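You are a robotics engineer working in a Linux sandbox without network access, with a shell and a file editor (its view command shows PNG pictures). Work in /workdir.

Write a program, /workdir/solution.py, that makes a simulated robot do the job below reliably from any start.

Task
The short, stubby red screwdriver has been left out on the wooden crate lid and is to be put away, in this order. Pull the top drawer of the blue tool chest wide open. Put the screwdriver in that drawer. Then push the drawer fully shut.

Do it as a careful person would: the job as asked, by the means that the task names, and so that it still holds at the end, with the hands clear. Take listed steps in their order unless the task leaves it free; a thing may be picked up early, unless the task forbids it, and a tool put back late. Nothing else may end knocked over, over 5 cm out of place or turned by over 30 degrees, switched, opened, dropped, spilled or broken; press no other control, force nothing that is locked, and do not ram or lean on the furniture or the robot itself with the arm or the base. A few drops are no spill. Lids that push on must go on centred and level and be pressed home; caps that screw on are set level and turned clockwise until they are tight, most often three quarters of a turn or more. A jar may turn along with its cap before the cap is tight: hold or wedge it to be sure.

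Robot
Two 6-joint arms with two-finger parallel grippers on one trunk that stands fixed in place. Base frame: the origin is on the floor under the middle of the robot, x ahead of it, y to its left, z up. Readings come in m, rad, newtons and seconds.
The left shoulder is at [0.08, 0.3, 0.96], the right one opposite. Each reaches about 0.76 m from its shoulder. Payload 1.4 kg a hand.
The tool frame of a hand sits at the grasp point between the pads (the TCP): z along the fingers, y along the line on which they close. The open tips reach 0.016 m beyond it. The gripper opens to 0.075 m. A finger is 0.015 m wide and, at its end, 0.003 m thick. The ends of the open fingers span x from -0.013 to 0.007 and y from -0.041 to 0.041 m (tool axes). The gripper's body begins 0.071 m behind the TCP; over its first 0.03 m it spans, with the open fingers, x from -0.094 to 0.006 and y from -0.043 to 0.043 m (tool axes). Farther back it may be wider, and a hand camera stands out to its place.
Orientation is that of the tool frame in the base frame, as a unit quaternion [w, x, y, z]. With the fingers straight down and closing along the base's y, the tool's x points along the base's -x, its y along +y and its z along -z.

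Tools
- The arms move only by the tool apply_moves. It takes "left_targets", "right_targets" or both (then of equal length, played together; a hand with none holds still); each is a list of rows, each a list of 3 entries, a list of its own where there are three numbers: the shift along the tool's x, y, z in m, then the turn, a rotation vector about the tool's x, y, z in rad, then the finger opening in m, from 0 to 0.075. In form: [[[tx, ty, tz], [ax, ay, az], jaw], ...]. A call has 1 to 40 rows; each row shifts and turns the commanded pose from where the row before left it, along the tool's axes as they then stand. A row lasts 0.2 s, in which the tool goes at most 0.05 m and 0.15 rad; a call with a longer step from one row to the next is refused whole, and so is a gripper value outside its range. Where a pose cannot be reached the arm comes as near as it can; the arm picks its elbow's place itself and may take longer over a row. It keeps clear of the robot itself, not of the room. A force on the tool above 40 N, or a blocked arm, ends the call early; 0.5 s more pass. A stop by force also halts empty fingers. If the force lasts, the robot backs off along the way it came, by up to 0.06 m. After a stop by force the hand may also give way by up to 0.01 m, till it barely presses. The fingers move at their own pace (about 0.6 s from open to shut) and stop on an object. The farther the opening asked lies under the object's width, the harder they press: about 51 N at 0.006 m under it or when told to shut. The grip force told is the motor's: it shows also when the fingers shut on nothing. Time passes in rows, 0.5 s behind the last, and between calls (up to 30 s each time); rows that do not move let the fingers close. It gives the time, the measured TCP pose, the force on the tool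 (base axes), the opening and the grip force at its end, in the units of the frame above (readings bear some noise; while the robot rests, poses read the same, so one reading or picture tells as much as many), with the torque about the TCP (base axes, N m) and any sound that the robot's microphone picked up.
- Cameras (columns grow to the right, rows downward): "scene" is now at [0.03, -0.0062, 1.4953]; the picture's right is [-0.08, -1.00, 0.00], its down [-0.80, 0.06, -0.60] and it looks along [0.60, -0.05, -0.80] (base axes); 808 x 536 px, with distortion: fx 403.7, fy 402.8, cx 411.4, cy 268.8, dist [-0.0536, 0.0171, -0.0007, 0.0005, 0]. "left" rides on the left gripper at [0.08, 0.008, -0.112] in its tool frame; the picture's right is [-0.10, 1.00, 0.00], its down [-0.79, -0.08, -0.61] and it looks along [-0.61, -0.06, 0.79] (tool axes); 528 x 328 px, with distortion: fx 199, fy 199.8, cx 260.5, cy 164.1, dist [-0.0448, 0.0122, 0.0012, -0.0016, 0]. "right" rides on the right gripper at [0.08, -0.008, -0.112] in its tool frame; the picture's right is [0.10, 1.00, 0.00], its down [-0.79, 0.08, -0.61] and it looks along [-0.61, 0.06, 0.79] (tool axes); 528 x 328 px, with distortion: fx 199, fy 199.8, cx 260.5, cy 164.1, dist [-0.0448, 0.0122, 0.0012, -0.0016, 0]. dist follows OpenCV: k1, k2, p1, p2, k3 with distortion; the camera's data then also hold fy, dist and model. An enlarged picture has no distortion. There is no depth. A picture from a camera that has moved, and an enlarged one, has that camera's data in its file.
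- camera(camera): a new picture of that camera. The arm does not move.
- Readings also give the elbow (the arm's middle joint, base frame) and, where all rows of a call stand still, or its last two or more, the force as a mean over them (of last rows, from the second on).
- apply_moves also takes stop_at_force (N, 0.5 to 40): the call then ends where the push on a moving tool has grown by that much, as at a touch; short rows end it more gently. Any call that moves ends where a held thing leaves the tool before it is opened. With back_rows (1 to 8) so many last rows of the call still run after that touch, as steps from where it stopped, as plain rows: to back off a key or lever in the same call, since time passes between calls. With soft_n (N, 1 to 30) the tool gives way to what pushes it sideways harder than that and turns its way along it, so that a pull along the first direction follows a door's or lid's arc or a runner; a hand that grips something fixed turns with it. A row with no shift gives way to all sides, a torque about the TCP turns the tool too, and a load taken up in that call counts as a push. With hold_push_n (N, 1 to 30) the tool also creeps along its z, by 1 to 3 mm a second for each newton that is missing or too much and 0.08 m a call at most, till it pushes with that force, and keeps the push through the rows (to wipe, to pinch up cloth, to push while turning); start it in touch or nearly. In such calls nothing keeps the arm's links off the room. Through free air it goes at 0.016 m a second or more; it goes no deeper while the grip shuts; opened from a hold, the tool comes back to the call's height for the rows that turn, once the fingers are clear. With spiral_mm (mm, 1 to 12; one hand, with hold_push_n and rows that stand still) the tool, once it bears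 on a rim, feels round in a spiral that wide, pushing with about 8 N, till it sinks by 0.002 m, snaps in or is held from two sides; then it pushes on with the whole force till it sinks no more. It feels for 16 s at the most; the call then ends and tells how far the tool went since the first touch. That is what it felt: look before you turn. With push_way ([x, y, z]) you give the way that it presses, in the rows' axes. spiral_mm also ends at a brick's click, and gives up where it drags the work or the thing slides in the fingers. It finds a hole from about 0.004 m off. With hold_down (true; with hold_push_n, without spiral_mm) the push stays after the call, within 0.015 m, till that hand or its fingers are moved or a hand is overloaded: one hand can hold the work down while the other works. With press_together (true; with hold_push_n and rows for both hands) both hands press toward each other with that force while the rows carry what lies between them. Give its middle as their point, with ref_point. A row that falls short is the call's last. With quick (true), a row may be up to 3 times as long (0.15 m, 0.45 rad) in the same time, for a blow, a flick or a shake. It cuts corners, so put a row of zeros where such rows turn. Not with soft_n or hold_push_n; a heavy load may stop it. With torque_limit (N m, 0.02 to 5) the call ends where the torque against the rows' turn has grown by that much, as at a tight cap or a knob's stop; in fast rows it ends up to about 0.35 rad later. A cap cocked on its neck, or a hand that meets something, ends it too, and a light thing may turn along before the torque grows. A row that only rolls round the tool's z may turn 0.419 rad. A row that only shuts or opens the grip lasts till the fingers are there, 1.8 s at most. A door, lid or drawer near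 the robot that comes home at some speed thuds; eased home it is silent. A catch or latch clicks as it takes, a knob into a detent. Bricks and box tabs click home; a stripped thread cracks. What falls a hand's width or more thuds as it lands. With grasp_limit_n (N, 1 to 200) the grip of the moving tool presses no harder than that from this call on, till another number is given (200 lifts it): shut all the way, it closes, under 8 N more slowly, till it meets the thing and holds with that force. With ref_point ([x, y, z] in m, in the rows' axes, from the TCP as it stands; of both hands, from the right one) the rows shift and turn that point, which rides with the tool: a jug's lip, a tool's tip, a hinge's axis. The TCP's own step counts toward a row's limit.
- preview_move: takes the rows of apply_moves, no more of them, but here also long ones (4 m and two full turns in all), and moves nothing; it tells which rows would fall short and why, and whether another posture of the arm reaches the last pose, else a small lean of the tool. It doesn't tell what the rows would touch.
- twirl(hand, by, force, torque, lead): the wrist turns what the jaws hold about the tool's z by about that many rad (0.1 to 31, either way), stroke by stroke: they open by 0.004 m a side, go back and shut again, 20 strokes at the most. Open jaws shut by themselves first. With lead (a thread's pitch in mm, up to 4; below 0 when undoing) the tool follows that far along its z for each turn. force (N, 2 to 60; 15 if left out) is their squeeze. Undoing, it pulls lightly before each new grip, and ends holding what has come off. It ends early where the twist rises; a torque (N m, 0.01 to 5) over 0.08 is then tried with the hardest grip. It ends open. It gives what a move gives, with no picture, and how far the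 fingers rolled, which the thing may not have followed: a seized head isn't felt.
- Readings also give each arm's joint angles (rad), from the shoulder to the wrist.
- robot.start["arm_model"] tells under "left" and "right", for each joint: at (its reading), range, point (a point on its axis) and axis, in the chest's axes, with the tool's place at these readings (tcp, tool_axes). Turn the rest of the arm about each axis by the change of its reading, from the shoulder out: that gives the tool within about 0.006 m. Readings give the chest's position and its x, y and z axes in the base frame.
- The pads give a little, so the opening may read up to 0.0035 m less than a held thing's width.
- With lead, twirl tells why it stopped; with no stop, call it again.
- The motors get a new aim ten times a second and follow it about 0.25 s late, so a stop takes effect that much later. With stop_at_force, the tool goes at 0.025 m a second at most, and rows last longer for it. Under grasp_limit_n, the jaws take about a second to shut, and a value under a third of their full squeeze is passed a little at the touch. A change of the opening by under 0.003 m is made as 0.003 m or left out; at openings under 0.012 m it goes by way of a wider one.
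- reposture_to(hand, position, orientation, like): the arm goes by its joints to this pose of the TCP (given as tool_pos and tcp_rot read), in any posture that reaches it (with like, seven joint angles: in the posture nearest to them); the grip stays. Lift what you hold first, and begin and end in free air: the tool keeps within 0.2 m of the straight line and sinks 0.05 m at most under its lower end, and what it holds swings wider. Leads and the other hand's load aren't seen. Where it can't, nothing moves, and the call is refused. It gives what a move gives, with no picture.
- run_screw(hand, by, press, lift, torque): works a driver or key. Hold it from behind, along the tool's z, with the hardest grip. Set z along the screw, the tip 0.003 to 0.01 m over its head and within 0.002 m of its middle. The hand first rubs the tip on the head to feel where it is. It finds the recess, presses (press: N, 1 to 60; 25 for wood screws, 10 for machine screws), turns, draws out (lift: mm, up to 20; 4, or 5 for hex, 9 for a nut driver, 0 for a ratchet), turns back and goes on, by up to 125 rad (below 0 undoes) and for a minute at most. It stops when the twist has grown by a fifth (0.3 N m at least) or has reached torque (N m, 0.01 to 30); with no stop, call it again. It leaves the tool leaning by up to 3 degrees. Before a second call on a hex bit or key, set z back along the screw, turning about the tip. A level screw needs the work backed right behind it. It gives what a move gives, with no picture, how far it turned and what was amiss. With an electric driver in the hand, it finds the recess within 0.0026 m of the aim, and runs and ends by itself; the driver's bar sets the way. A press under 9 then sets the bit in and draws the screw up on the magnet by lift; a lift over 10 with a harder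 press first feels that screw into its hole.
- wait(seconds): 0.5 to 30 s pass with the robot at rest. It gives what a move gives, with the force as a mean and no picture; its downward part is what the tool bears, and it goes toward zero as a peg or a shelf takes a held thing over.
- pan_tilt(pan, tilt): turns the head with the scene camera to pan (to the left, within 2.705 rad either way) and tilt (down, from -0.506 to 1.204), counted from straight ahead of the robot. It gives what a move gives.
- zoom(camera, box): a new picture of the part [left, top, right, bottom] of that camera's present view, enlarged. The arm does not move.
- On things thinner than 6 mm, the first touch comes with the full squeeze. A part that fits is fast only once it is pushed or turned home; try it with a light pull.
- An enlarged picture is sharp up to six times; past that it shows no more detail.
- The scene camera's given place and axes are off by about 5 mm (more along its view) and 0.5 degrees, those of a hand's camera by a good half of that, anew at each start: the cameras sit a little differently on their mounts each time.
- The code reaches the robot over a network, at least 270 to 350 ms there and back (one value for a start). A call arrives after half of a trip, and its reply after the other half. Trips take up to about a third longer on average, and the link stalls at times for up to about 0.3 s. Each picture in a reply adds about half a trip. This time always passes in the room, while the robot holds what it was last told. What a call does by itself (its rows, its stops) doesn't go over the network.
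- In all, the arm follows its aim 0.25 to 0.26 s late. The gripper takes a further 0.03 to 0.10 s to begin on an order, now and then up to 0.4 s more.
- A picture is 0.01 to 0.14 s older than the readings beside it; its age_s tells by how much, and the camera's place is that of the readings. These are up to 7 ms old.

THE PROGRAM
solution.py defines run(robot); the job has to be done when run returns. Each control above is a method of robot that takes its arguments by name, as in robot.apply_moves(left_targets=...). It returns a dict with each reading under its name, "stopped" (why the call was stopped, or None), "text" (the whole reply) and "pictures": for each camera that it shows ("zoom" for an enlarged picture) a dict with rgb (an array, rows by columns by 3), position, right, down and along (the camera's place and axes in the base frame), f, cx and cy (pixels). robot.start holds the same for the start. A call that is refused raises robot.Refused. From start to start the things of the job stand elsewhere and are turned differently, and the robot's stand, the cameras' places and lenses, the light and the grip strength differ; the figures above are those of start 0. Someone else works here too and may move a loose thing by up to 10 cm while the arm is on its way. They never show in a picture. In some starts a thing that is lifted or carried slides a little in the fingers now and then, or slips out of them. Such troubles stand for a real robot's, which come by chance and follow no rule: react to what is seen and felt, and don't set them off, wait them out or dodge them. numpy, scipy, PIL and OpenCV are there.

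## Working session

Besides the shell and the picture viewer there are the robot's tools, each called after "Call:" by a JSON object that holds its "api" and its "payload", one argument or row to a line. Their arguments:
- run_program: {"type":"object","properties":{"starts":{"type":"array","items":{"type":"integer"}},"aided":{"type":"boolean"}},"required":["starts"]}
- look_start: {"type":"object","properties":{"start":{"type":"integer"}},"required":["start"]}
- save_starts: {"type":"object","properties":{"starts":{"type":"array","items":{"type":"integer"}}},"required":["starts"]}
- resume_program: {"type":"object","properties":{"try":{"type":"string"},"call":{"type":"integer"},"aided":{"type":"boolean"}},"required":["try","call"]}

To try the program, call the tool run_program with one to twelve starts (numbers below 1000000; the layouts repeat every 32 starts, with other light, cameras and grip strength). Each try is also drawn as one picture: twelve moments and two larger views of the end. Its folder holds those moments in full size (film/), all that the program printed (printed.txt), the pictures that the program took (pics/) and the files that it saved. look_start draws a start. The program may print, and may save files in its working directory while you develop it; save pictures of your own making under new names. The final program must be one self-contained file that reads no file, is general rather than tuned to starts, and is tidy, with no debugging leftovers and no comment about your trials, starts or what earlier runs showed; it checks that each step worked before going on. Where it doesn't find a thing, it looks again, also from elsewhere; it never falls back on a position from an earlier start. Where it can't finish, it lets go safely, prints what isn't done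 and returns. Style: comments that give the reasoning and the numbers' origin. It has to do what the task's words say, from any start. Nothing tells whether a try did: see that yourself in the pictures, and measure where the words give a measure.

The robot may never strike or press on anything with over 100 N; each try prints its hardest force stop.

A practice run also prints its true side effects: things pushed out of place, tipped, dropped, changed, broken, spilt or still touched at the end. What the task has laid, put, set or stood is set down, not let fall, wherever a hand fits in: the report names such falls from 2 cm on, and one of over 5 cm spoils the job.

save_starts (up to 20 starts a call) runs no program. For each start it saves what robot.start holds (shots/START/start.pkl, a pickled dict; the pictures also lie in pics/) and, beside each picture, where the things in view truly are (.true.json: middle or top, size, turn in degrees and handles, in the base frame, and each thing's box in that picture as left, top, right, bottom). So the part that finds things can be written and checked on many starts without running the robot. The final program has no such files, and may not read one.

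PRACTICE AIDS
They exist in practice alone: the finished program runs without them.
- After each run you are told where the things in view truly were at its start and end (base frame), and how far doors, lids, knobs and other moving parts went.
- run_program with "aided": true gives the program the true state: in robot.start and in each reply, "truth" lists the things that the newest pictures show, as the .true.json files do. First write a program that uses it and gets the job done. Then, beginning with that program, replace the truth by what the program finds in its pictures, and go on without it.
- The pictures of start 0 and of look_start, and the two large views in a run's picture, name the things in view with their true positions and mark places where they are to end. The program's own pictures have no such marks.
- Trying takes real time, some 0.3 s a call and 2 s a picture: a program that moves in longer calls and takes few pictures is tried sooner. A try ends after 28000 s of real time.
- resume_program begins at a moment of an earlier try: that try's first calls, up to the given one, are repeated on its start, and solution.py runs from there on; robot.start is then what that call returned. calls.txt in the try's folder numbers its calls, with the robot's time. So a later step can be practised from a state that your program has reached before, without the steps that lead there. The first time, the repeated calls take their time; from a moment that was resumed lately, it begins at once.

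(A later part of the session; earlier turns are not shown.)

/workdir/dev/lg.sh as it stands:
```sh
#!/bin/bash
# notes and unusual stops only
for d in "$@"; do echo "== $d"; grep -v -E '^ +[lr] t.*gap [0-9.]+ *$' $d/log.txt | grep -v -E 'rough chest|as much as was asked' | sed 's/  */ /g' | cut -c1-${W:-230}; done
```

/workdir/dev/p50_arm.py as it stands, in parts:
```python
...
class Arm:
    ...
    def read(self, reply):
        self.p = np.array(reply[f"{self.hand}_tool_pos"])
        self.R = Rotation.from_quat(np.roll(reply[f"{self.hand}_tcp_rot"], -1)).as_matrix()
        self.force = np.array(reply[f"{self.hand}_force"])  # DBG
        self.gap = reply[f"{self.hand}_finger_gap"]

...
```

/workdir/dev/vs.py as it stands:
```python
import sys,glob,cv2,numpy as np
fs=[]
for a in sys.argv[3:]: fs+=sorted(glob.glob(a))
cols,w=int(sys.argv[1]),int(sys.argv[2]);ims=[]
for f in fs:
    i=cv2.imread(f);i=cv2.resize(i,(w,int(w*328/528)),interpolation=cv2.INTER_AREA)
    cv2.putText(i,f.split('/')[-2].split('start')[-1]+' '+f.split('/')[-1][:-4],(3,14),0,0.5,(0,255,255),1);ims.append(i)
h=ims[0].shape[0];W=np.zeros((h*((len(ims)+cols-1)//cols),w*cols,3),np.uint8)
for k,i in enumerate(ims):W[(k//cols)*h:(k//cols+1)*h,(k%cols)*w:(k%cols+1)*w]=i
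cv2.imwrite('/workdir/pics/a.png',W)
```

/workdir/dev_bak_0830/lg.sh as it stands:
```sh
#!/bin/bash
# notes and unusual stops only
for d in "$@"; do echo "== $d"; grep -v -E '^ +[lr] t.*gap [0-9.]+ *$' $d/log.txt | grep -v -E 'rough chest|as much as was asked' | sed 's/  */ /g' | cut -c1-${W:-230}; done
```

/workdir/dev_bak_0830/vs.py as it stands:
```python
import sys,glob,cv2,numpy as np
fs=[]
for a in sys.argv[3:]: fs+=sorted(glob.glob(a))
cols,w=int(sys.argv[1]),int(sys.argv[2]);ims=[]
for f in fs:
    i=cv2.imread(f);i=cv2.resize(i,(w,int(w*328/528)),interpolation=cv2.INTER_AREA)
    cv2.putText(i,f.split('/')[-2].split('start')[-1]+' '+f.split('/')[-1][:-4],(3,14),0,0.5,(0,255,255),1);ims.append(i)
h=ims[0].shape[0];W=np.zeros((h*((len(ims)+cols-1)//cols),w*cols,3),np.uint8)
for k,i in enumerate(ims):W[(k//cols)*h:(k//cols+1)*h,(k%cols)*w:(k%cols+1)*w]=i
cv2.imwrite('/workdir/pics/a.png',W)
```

Call:
{"api": "run_program", "payload": {
  "starts": [13,14,19,27]
}}

```text
start 13: the program ran to its end; ended at 390 s after 215 calls; force stops 0; side effects: none; picture: runs/017_start13/film.png
truly, at the start (base frame, m): top tool chest drawer middle [0.961, -0.26, 0.872], slid to 0.0 (shut 0.0, open 0.375); stubby screwdriver middle [0.7, 0.32, 0.816], turned 8.0 degrees
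truly, at the end (base frame, m): top tool chest drawer middle [0.961, -0.26, 0.872], slid to 0.0 (shut 0.0, open 0.375); stubby screwdriver middle [0.771, 0.34, 0.816], turned 1.0 degrees; bronze bush middle [0.85, 0.4, 0.832], slid to 0.0 (shut 0.0, open 0.012); rod gland middle [0.85, 0.4, 0.815], turned -90.0 degrees; steel parts dish middle [0.78, 0.62, 0.821], turned -90.0 degrees; press button middle [0.977, 0.545, 0.869], slid to -0.0 (shut 0.0, open 0.006); press ram middle [1.0, 0.4, 1.016], slid to -0.0 (shut 0.0, open 0.06); adjustable spanner middle [0.64, 0.75, 0.808], turned -65.0 degrees; pressure switch middle [0.82, 0.74, 0.83], turned -90.0 degrees; brass blanking cap middle [0.985, 0.67, 0.868], turned -90.0 degrees
truly, parts that move: top tool chest drawer slides from 0 (shut) to 375 (open) mm: 0 at the start, 0 to 0 on the way, 0 at the end; bronze bush slides from 0 (shut) to 12 (open) mm: 0 at the start, 0 to 0 on the way, 0 at the end; press ram slides from 0 (shut) to 60 (open) mm: -0 at the start, -0 to -0 on the way, -0 at the end; press button slides from 0 (shut) to 6 (open) mm: -0 at the start, -0 to -0 on the way, -0 at the end; leak test key slides from 0 (shut) to 2 (open) mm: -0 at the start, -0 to -0 on the way, -0 at the end; pressure knob turns from 0 (shut) to 270 (open) degrees: 0 at the start, 0 to 0 on the way, 0 at the end
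(0.749 19)(0.712 22)(0.665 17) held [ 0.  0. 45.  0.  0.]
(0.678 -3) held [ 0.  0. 50.  0.  0.]

start 14: the program ran to its end; ended at 230 s after 124 calls; force stops 0; side effects: none; picture: runs/017_start14/film.png
truly, at the start (base frame, m): top tool chest drawer middle [0.961, -0.26, 0.872], slid to 0.0 (shut 0.0, open 0.375); stubby screwdriver middle [0.65, 0.422, 0.816], turned 103.0 degrees
truly, at the end (base frame, m): top tool chest drawer middle [0.961, -0.26, 0.872], slid to 0.0 (shut 0.0, open 0.375); stubby screwdriver middle [0.759, 0.383, 0.816], turned -171.0 degrees; bronze bush middle [0.85, 0.4, 0.832], slid to 0.0 (shut 0.0, open 0.012); rod gland middle [0.85, 0.4, 0.815], turned -90.0 degrees; steel parts dish middle [0.78, 0.551, 0.821], turned -90.0 degrees; adjustable spanner middle [0.64, 0.681, 0.808], turned -65.0 degrees; pressure switch middle [0.82, 0.671, 0.83], turned -90.0 degrees; press button middle [0.977, 0.545, 0.869], slid to -0.0 (shut 0.0, open 0.006); press ram middle [1.0, 0.4, 1.016], slid to -0.0 (shut 0.0, open 0.06); brass blanking cap middle [0.985, 0.67, 0.868], turned -90.0 degrees
truly, parts that move: top tool chest drawer slides from 0 (shut) to 375 (open) mm: 0 at the start, 0 to 0 on the way, 0 at the end; bronze bush slides from 0 (shut) to 12 (open) mm: 0 at the start, 0 to 0 on the way, 0 at the end; press button slides from 0 (shut) to 6 (open) mm: -0 at the start, -0 to -0 on the way, -0 at the end; press ram slides from 0 (shut) to 60 (open) mm: -0 at the start, -0 to -0 on the way, -0 at the end; pressure knob turns from 0 (shut) to 270 (open) degrees: 0 at the start, 0 to 0 on the way, 0 at the end; leak test key slides from 0 (shut) to 2 (open) mm: -0 at the start, -0 to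 -0 on the way, -0 at the end
(0.714 -175) held [180.   0.  45.   0.  60.]
(0.720 -174) held [180.   0.  45.  -5.  60.]

start 19: the program ran to its end; ended at 443 s after 245 calls; force stops 1, the hardest at 40 N; side effects: none; picture: runs/017_start19/film.png
truly, at the start (base frame, m): top tool chest drawer middle [0.961, -0.21, 0.872], slid to 0.0 (shut 0.0, open 0.375); stubby screwdriver middle [0.69, 0.412, 0.816], turned 44.0 degrees
truly, at the end (base frame, m): top tool chest drawer middle [0.961, -0.21, 0.872], slid to 0.0 (shut 0.0, open 0.375); stubby screwdriver middle [0.777, 0.42, 0.816], turned 132.0 degrees; bronze bush middle [0.85, 0.45, 0.832], slid to 0.0 (shut 0.0, open 0.012); rod gland middle [0.85, 0.45, 0.815], turned -90.0 degrees; steel parts dish middle [0.847, 0.63, 0.821], turned -90.0 degrees; press button middle [0.977, 0.595, 0.869], slid to -0.0 (shut 0.0, open 0.006); press ram middle [1.0, 0.45, 1.016], slid to -0.0 (shut 0.0, open 0.06); adjustable spanner middle [0.707, 0.76, 0.808], turned -65.0 degrees; pressure switch middle [0.886, 0.75, 0.83], turned -90.0 degrees; brass blanking cap middle [0.985, 0.72, 0.868], turned -90.0 degrees; pressure knob middle [1.08, 0.667, 0.986], turned to 0.0 degrees (shut 0.0, open 270.0)
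truly, parts that move: top tool chest drawer slides from 0 (shut) to 375 (open) mm: 0 at the start, 0 to 0 on the way, 0 at the end; bronze bush slides from 0 (shut) to 12 (open) mm: 0 at the start, 0 to 0 on the way, 0 at the end; press ram slides from 0 (shut) to 60 (open) mm: -0 at the start, -0 to -0 on the way, -0 at the end; press button slides from 0 (shut) to 6 (open) mm: -0 at the start, -0 to -0 on the way, -0 at the end; leak test key slides from 0 (shut) to 2 (open) mm: -0 at the start, -0 to -0 on the way, -0 at the end; pressure knob turns from 0 (shut) to 270 (open) degrees: 0 at the start, 0 to 0 on the way, 0 at the end
(0.741 75)(0.703 71)(0.673 75)(0.641 71) held [  0.   0.  30. -25.   0.]
(0.747 146)x(0.752 130)(0.748 130) held [180.   0.  50.  30.  60.]

start 27: the program ran to its end; ended at 274 s after 162 calls; force stops 0; side effects: none; picture: runs/017_start27/film.png
truly, at the start (base frame, m): top tool chest drawer middle [0.961, -0.26, 0.872], slid to 0.0 (shut 0.0, open 0.375); stubby screwdriver middle [0.703, 0.421, 0.816], turned 83.0 degrees
truly, at the end (base frame, m): top tool chest drawer middle [0.961, -0.26, 0.872], slid to 0.0 (shut 0.0, open 0.375); stubby screwdriver middle [0.759, 0.438, 0.816], turned -172.0 degrees; bronze bush middle [0.85, 0.4, 0.832], slid to 0.0 (shut 0.0, open 0.012); rod gland middle [0.85, 0.4, 0.815], turned -90.0 degrees; steel parts dish middle [0.814, 0.58, 0.821], turned -90.0 degrees; adjustable spanner middle [0.674, 0.71, 0.808], turned -65.0 degrees; press button middle [0.977, 0.545, 0.869], slid to -0.0 (shut 0.0, open 0.006); pressure switch middle [0.854, 0.7, 0.83], turned -90.0 degrees; press ram middle [1.0, 0.4, 1.016], slid to -0.0 (shut 0.0, open 0.06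); brass blanking cap middle [0.985, 0.67, 0.868], turned -90.0 degrees; pressure knob middle [1.08, 0.617, 0.986], turned to 0.0 degrees (shut 0.0, open 270.0)
truly, parts that move: top tool chest drawer slides from 0 (shut) to 375 (open) mm: 0 at the start, 0 to 0 on the way, 0 at the end; bronze bush slides from 0 (shut) to 12 (open) mm: 0 at the start, 0 to 0 on the way, 0 at the end; press button slides from 0 (shut) to 6 (open) mm: -0 at the start, -0 to -0 on the way, -0 at the end; press ram slides from 0 (shut) to 60 (open) mm: -0 at the start, -0 to -0 on the way, -0 at the end; pressure knob turns from 0 (shut) to 270 (open) degrees: 0 at the start, 0 to 0 on the way, 0 at the end; leak test key slides from 0 (shut) to 2 (open) mm: -0 at the start, -0 to -0 on the way, -0 at the end
(0.733 165)x(0.736 167) held [180.  15.  50.   0.  60.]
(0.735 177) held [180.   0.  50.   0.  60.]
```

```bash
cd /workdir; W=160 dev/lg.sh runs/017_start19 | sed -n '/=== recover/,$p'; W=160 dev/lg.sh runs/017_start27 | sed -n '/=== recover/,$p' | head -24; python3 dev/vs.py 4 470 'runs/017_start19/v*_s[01hl]*.png' 'runs/017_start27/v*_s[hl]*.png'
```

```text
=== recover
found scene [0.7901 0.4249 0.8165] 84.9447 r 0.7407
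stroke 25 12
hand sees [0.7882 0.4194 0.8275] [-1.9 -5.5 11. ] [81. -8.] 0.7332
stroke 25 12
stroke touch True [ 3.1 -1.2 3.3]
found scene [0.7511 0.4263 0.8165] 81.2127 r 0.7025
stroke 40 12
hand sees [0.7552 0.4219 0.8201] [ 4.1 -4.4 3.6] [80. -7.] 0.7800
stroke 35 12
stroke touch True [ 5.7 -1.3 -1.1]
found scene [0.7206 0.4299 0.8165] 86.0751 r 0.6733
grasp [ 0. -30. 50. -15.] 0.0500 [0.7187 0.475 0.825 ]
hand sees [0.7253 0.4359 0.8281] [ 4.7 5.9 11.6] [83. -8.] 0.7860
stroke 40 12
hand sees [0.7229 0.4235 0.8224] [ -2.4 -12.3 -5.7] [84. -8.] 0.7583
stroke 40 12
stroke touch True [ 5.8 -1.3 -3.4]
found scene [0.688 0.4311 0.8165] 82.6041 r 0.6415
grasp [ 0. 0. 25. -25.] 0 [0.6834 0.4269 0.83 ]
hand sees [0.6931 0.437 0.8229] [5.1 5.9 6.4] [81. -7.] 0.7657
grasp [ 0. 0. 30. -25.] 0 [0.6884 0.4325 0.8364]
touch True [-1.6 -2.1 1.1]
hand sees [0.6933 0.442 0.8196] [ 0.2 5. -3.4] [ 75. -13.] 0.8007
slid [ 1.4 7.6 -0. ] [ 1.6 5. -4.2]
shut on 0.0365 0.0330
hand sees [0.6715 0.4305 0.8501] [ 0.9 -0.1 0.9] [86. -8.] 0.7582
held [0.0015 0.0005 0.0185] [-0.8139 0.1375 0.5645]
floor True [-0.3 -0.9 6.3]
found scene [0.6918 0.4299 0.8165] 87.8622 r 0.6450
hand sees [0.6897 0.423 0.8264] [-2.1 -6.9 9.9] [86. -6.] 0.7619
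found scene [0.7979 0.4159 0.8165] 154.2215 r 0.7470
=== recover
found scene [0.798 0.416 0.8165] 154.9312 r 0.7471
grasp [180. 0. 50. 25.] 0.0500 [0.7456 0.4368 0.8284]
hand sees [0.7978 0.4096 0.8322] [-0.2 -6.4 15.7] [152. -9.] 0.7494
grasp [180. 0. 50. 25.] 0.0500 [0.7465 0.4326 0.8441]
touch True [-5. -1.1 -2.1]
hand sees [0.7968 0.4131 0.8304] [-1. 3.5 -1.8] [151. -10.] 0.7604
slid [4.1 4.6 0. ] [-0.1 2.2 -0.1]
shut on 0.0000 0.0056
found scene [0.8038 0.4123 0.8165] 138.4728 r 0.7522
stroke 25 6
hand sees [0.8032 0.4082 0.8265] [-0.6 -4.1 10. ] [136. -8.] 0.7748
stroke 25 6
stroke touch True [ 5.5 -1.7 4.8]
found scene [0.7999 0.4074 0.8165] 138.6644 r 0.7477
grasp [180. 0. 50. 30.] 0.0600 [0.7471 0.4476 0.8306]
hand sees [0.7972 0.399 0.8328] [-2.7 -8.4 16.3] [136. -8.] 0.7196
grasp [180. 0. 50. 30.] 0.0600 [0.7462 0.4414 0.8469]
touch True [-4.2 0.3 -2.3]
hand sees [0.7976 0.4012 0.8309] [ 0.3 2.2 -2. ] [135. -9.] 0.7363
shut on 0.0048 0.0052
hand sees None None None None
held [-0.0355 0.004 0.0574] [ 0.7322 -0.0683 -0.6776]
 l t429 p [0.7469 0.4426 0.8453] lag [ 4. -3.4 -1.5] F [12.9 4.1 -2.2] gap 0.0048 stopped in row 1 (left hand): the force on the tool passed its limit at 40 N (
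floor True [6.5 2.3 4.4]
=== recover
found scene [0.7802 0.4343 0.8165] 175.6081 r 0.7327
grasp [180. 0. 45. 10.] 0.0600 [0.7143 0.4378 0.8216]
hand sees [0.7847 0.4392 0.8357] [ 4.6 5. 19.2] [175. -10.] 0.7001
grasp [180. 0. 45. 20.] 0.0600 [0.7192 0.4407 0.8458]
touch True [-2.5 -1.4 -6.3]
hand sees [0.7829 0.4415 0.8353] [-1.9 2.3 -0.4] [175. -12.] 0.7409
shut on 0.0000 0.0052
found scene [0.784 0.4331 0.8165] 177.0856 r 0.7362
grasp [180. 15. 50. -5.] 0.0500 [0.7278 0.4348 0.8186]
hand sees [0.7871 0.437 0.8365] [ 3.1 3.9 20. ] [176. -10.] 0.7147
grasp [180. 15. 50. 0.] 0.0600 [0.7216 0.4396 0.8357]
touch True [ 1.2 0.8 -6.6]
hand sees [0.7907 0.4376 0.835 ] [ 3.6 0.6 -1.5] [175. -11.] 0.6500
shut on 0.0050 0.0052
hand sees None None None None
held [-0.0436 -0.0161 0.0471] [ 0.7314 0.2702 -0.6261]
floor True [ 5.8 1. -4.8]
found scene [0.7813 0.4375 0.8165] -172.6873 r 0.7344
=== recover
found scene [0.7815 0.4376 0.8165] -172.6764 r 0.7346
grasp [180. -15. 45. 10.] 0.0600 [0.7159 0.4293 0.8221]
hand sees [0.785 0.4435 0.8359] [ 3.5 5.9 19.4] [-173. -9.] 0.7431
grasp [180. 0. 50. 0.] 0.0600 [0.7195 0.4356 0.835 ]
```

View /workdir/pics/a.png

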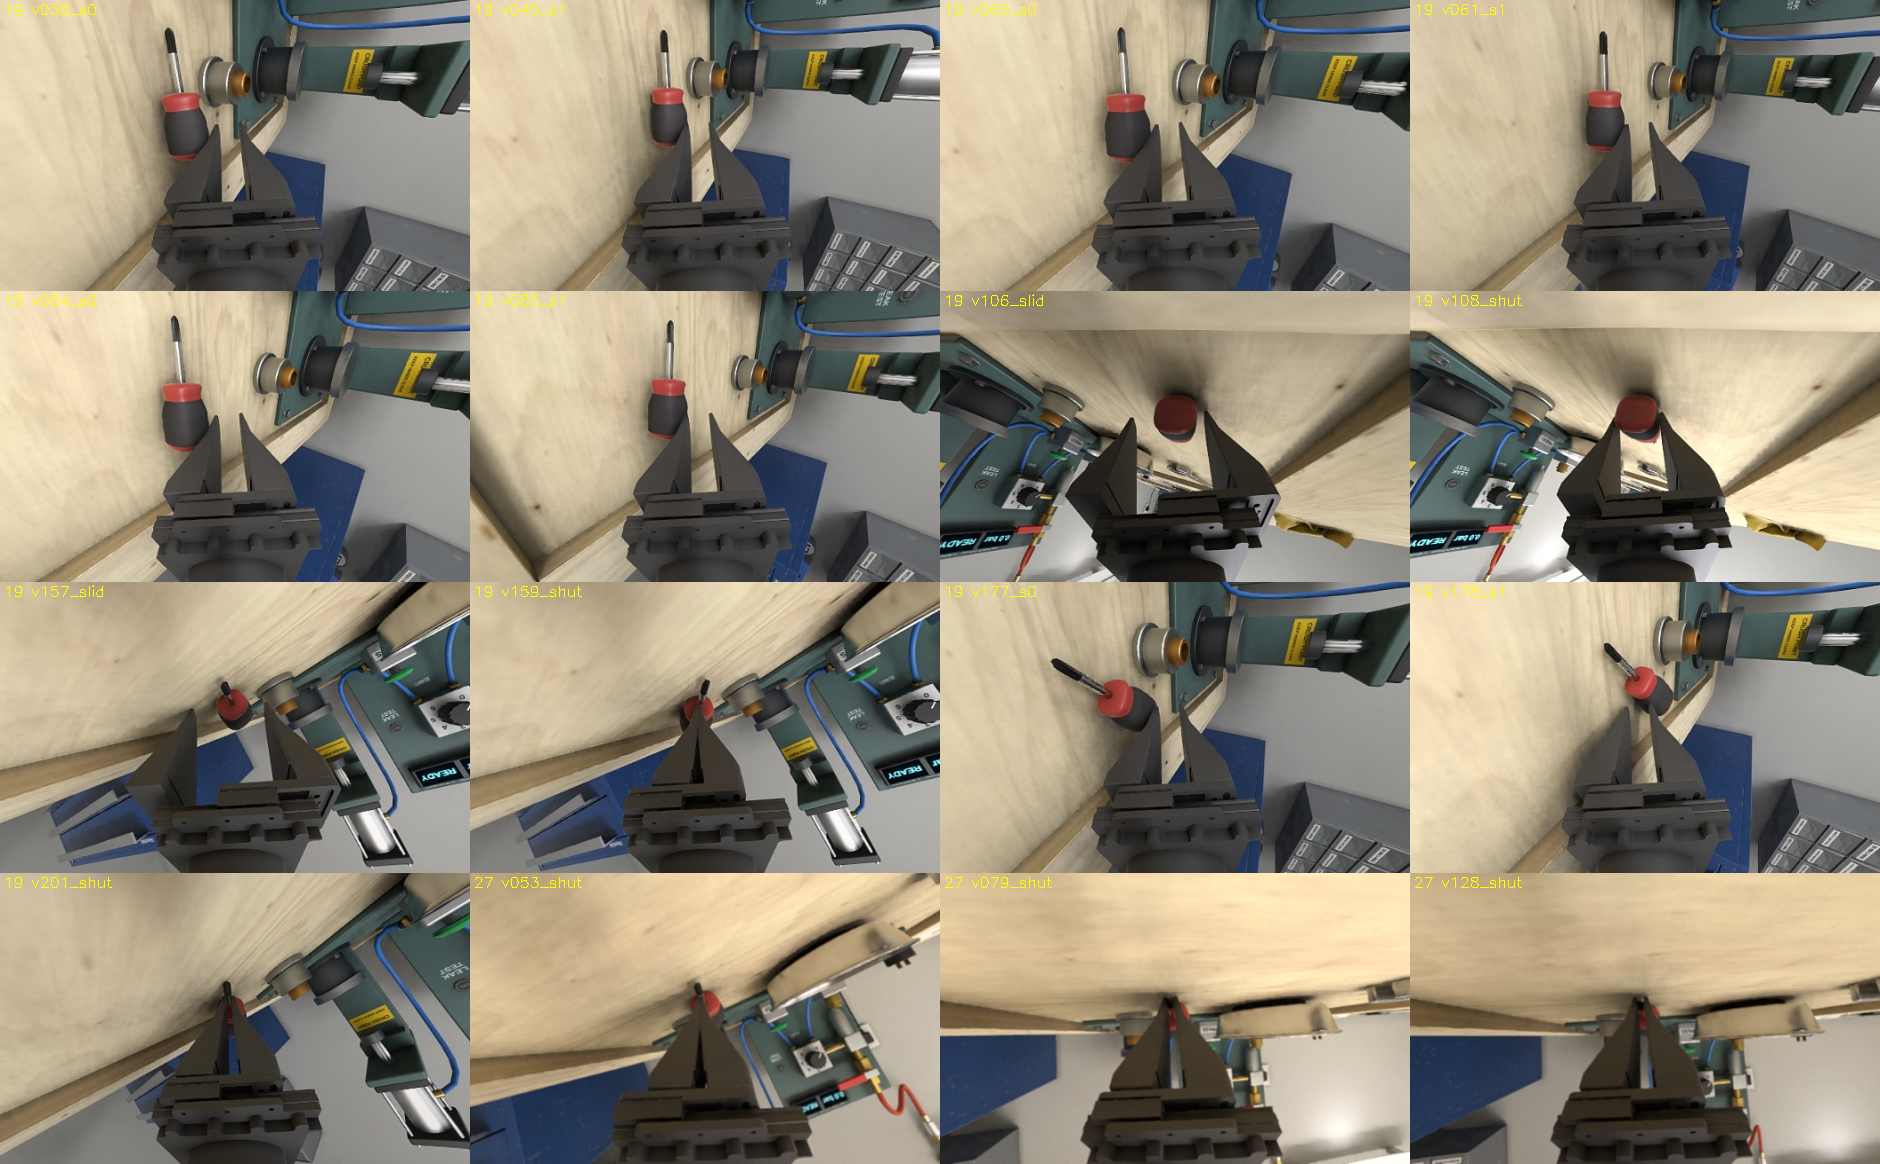

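```bash
cd /workdir; cat > dev/t33.py <<'EOF'
import glob,re,sys,numpy as np
def nums(s): return np.array([float(x) for x in re.findall(r'-?\d+\.?\d*(?:e-?\d+)?',s)])
rows=[]
for f in sorted(sum([glob.glob(f'/workdir/runs/{r}_start*/log.txt') for r in sys.argv[1:]],[])):
    L=open(f).read().split('\n');g=None;sh=None
    for i,l in enumerate(L):
        if l.startswith('grasp'): g=nums(l)
        if l.startswith('touch'):
            t=nums(l)
            pt=nums(L[i-1].split(' p ')[1])[:3]
        if l.startswith('shut on'):
            sh=nums(l); ps=nums(L[i-1].split(' p ')[1])[:3]
            if sh[0]<.002: rows.append((abs(g[3]),f.split('/')[-2],g[:5],'MISS',(ps-pt)*1000)); sh=None
        if l.startswith('held') and sh is not None:
            h=nums(l);grip,a=h[:3],h[3:]
            n=np.array([a[2],0,-a[0]]);n*=np.sign(n[2])/np.linalg.norm(n)
            depth=max((np.array([x,0,.016])-grip)@n for x in(-.01,.007))
            rows.append((abs(g[3]),f.split('/')[-2],g[:5],'depth %.1f gap %.1f seen %s'%(depth*1000,sh[0]*1000,'None' not in L[i-1]),(ps-pt)*1000));sh=None
np.set_printoptions(precision=2,suppress=True)
for r in sorted(rows,key=lambda r:r[0]): print(*r[1:])
EOF
python3 dev/t33.py 011 012 013 016 017
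```

```text
011_start23 [180.   0.  35.   0.   0.] depth 59.5 gap 35.1 seen True [ 1.9 -0.2  6.9]
012_start11 [ 0.  0. 40.  0.  0.] depth 6.7 gap 34.8 seen True [-0.4 -0.2  4.9]
012_start12 [180.   0.  30.   0.   0.] depth 10.9 gap 34.8 seen True [-0.5  0.2  3.5]
012_start12 [180.   0.  30.   0.   0.] depth 12.0 gap 34.4 seen True [-5.6 -0.3  5.5]
012_start3 [180.  15.  45.   0.   0.] depth 11.0 gap 37.6 seen True [-0.3 -0.6  3.1]
012_start5 [180.   0.  40.   0.   0.] depth 16.4 gap 35.3 seen True [-2.4 -0.3  3.3]
012_start8 [180.   0.  35.   0.   0.] depth 9.0 gap 34.2 seen True [-1.  -0.2  4.9]
013_start13 [ 0.  0. 35.  0.  0.] depth -3.9 gap 33.0 seen True [-3.   2.   3.9]
013_start15 [ 0.  0. 40.  0.  0.] depth 15.3 gap 34.8 seen True [-2.2 -0.7  3.3]
013_start17 [180.   0.  40.   0.   0.] depth 12.3 gap 34.5 seen True [-4.8 -0.9  4.3]
013_start20 [180.   0.  45.   0.   0.] depth 7.9 gap 34.9 seen True [-1.9 -0.3  5.4]
013_start28 [ 0.  0. 25.  0.  0.] depth 11.2 gap 34.7 seen True [-2.3 -0.7  8.5]
017_start13 [ 0.  0. 45.  0.  0.] depth -5.9 gap 33.2 seen True [2.2 2.3 4.8]
017_start13 [ 0.  0. 50.  0.  0.] depth 11.5 gap 34.0 seen True [-6.  -0.1  4. ]
017_start14 [180.     0.    45.     0.     0.06] depth 5.8 gap 4.9 seen False [0.2 2.2 0. ]
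017_start27 [180.    15.    50.     0.     0.06] depth 9.3 gap 5.0 seen False [ 2.4 -0.8  0.3]
017_start27 [180.     0.    50.     0.     0.06] depth 10.3 gap 5.0 seen False [0.4 0.9 0.5]
012_start7 [180.   0.  45.  -5.   0.] depth 14.1 gap 38.1 seen True [0.8 0.2 0. ]
012_start9 [180.  30.  45.   5.   0.] depth 15.3 gap 39.2 seen True [ 1.6 -1.4  0.1]
013_start19 [ 0.  0. 40. -5.  0.] depth 11.9 gap 34.1 seen True [-3.4  4.1 -1.8]
013_start22 [ 0.  0. 45.  5.  0.] depth 9.7 gap 34.1 seen True [ 1.9 -0.7 -1.5]
013_start25 [ 0.  0. 35.  5.  0.] depth 14.0 gap 34.8 seen True [-1.7 -1.9 -0.8]
017_start14 [180.     0.    45.    -5.     0.06] depth 4.0 gap 4.9 seen False [ 0.4  0.8 -1.8]
011_start16 [180.     0.    45.   -15.     0.05] depth 8.6 gap 5.0 seen False [ 0.3 -0.1 -5.8]
012_start10 [ 0.  0. 10. 15.  0.] depth 11.1 gap 35.7 seen True [ 0.2 -0.6 -2.7]
012_start12 [  0.   0.   5. -15.   0.] depth 10.7 gap 34.0 seen True [-0.2 -0.1 -2.9]
012_start6 [  0.   0.  15. -15.   0.] depth 9.0 gap 33.8 seen True [-1.3 -0.3 -2. ]
016_start26 [180.   0.  45.  15.   0.] depth 9.4 gap 33.8 seen True [ 0.1 -0.3 -0.5]
011_start0 [ 0.  0.  0. 20.  0.] depth 11.5 gap 35.3 seen True [-0.8  0.9 -3.5]
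013_start14 [  0.   0.   5. -20.   0.] depth 2.9 gap 34.6 seen True [ 0.3 -0.5 -3.9]
013_start27 [  0. -15.  40. -20.   0.] depth 8.9 gap 37.0 seen True [-1.1  1.1 -3.7]
016_start21 [ 0.  0. 45. 20.  0.] depth 5.6 gap 37.7 seen True [ 0.3  1.3 -3.2]
017_start27 [180.     0.    45.    20.     0.06] MISS [5.6 0.9 1.8]
011_start4 [180.     0.    50.   -25.     0.05] depth 1.8 gap 5.0 seen False [-0.6 -0.8 -7.5]
013_start26 [180.     0.    50.    25.     0.01] MISS [ 1.6  0.5 -0.3]
013_start26 [180.     0.    50.    25.     0.03] MISS [ 1.1  0.2 -3.6]
013_start26 [180.    15.    50.    25.     0.03] MISS [ 0.2  1.7 -5.7]
017_start19 [  0.   0.  30. -25.   0.] depth 1.1 gap 36.5 seen True [ 1.5  4.4 -0.7]
017_start19 [180.     0.    50.    25.     0.05] MISS [ 8.2  5.7 -0.1]
012_start2 [ 0.  0.  5. 30.  0.] depth 2.3 gap 34.8 seen True [ 2.5  0.3 -3. ]
017_start19 [180.     0.    50.    30.     0.06] depth -1.5 gap 4.8 seen False [ 2.1  0.5 -8.5]
```

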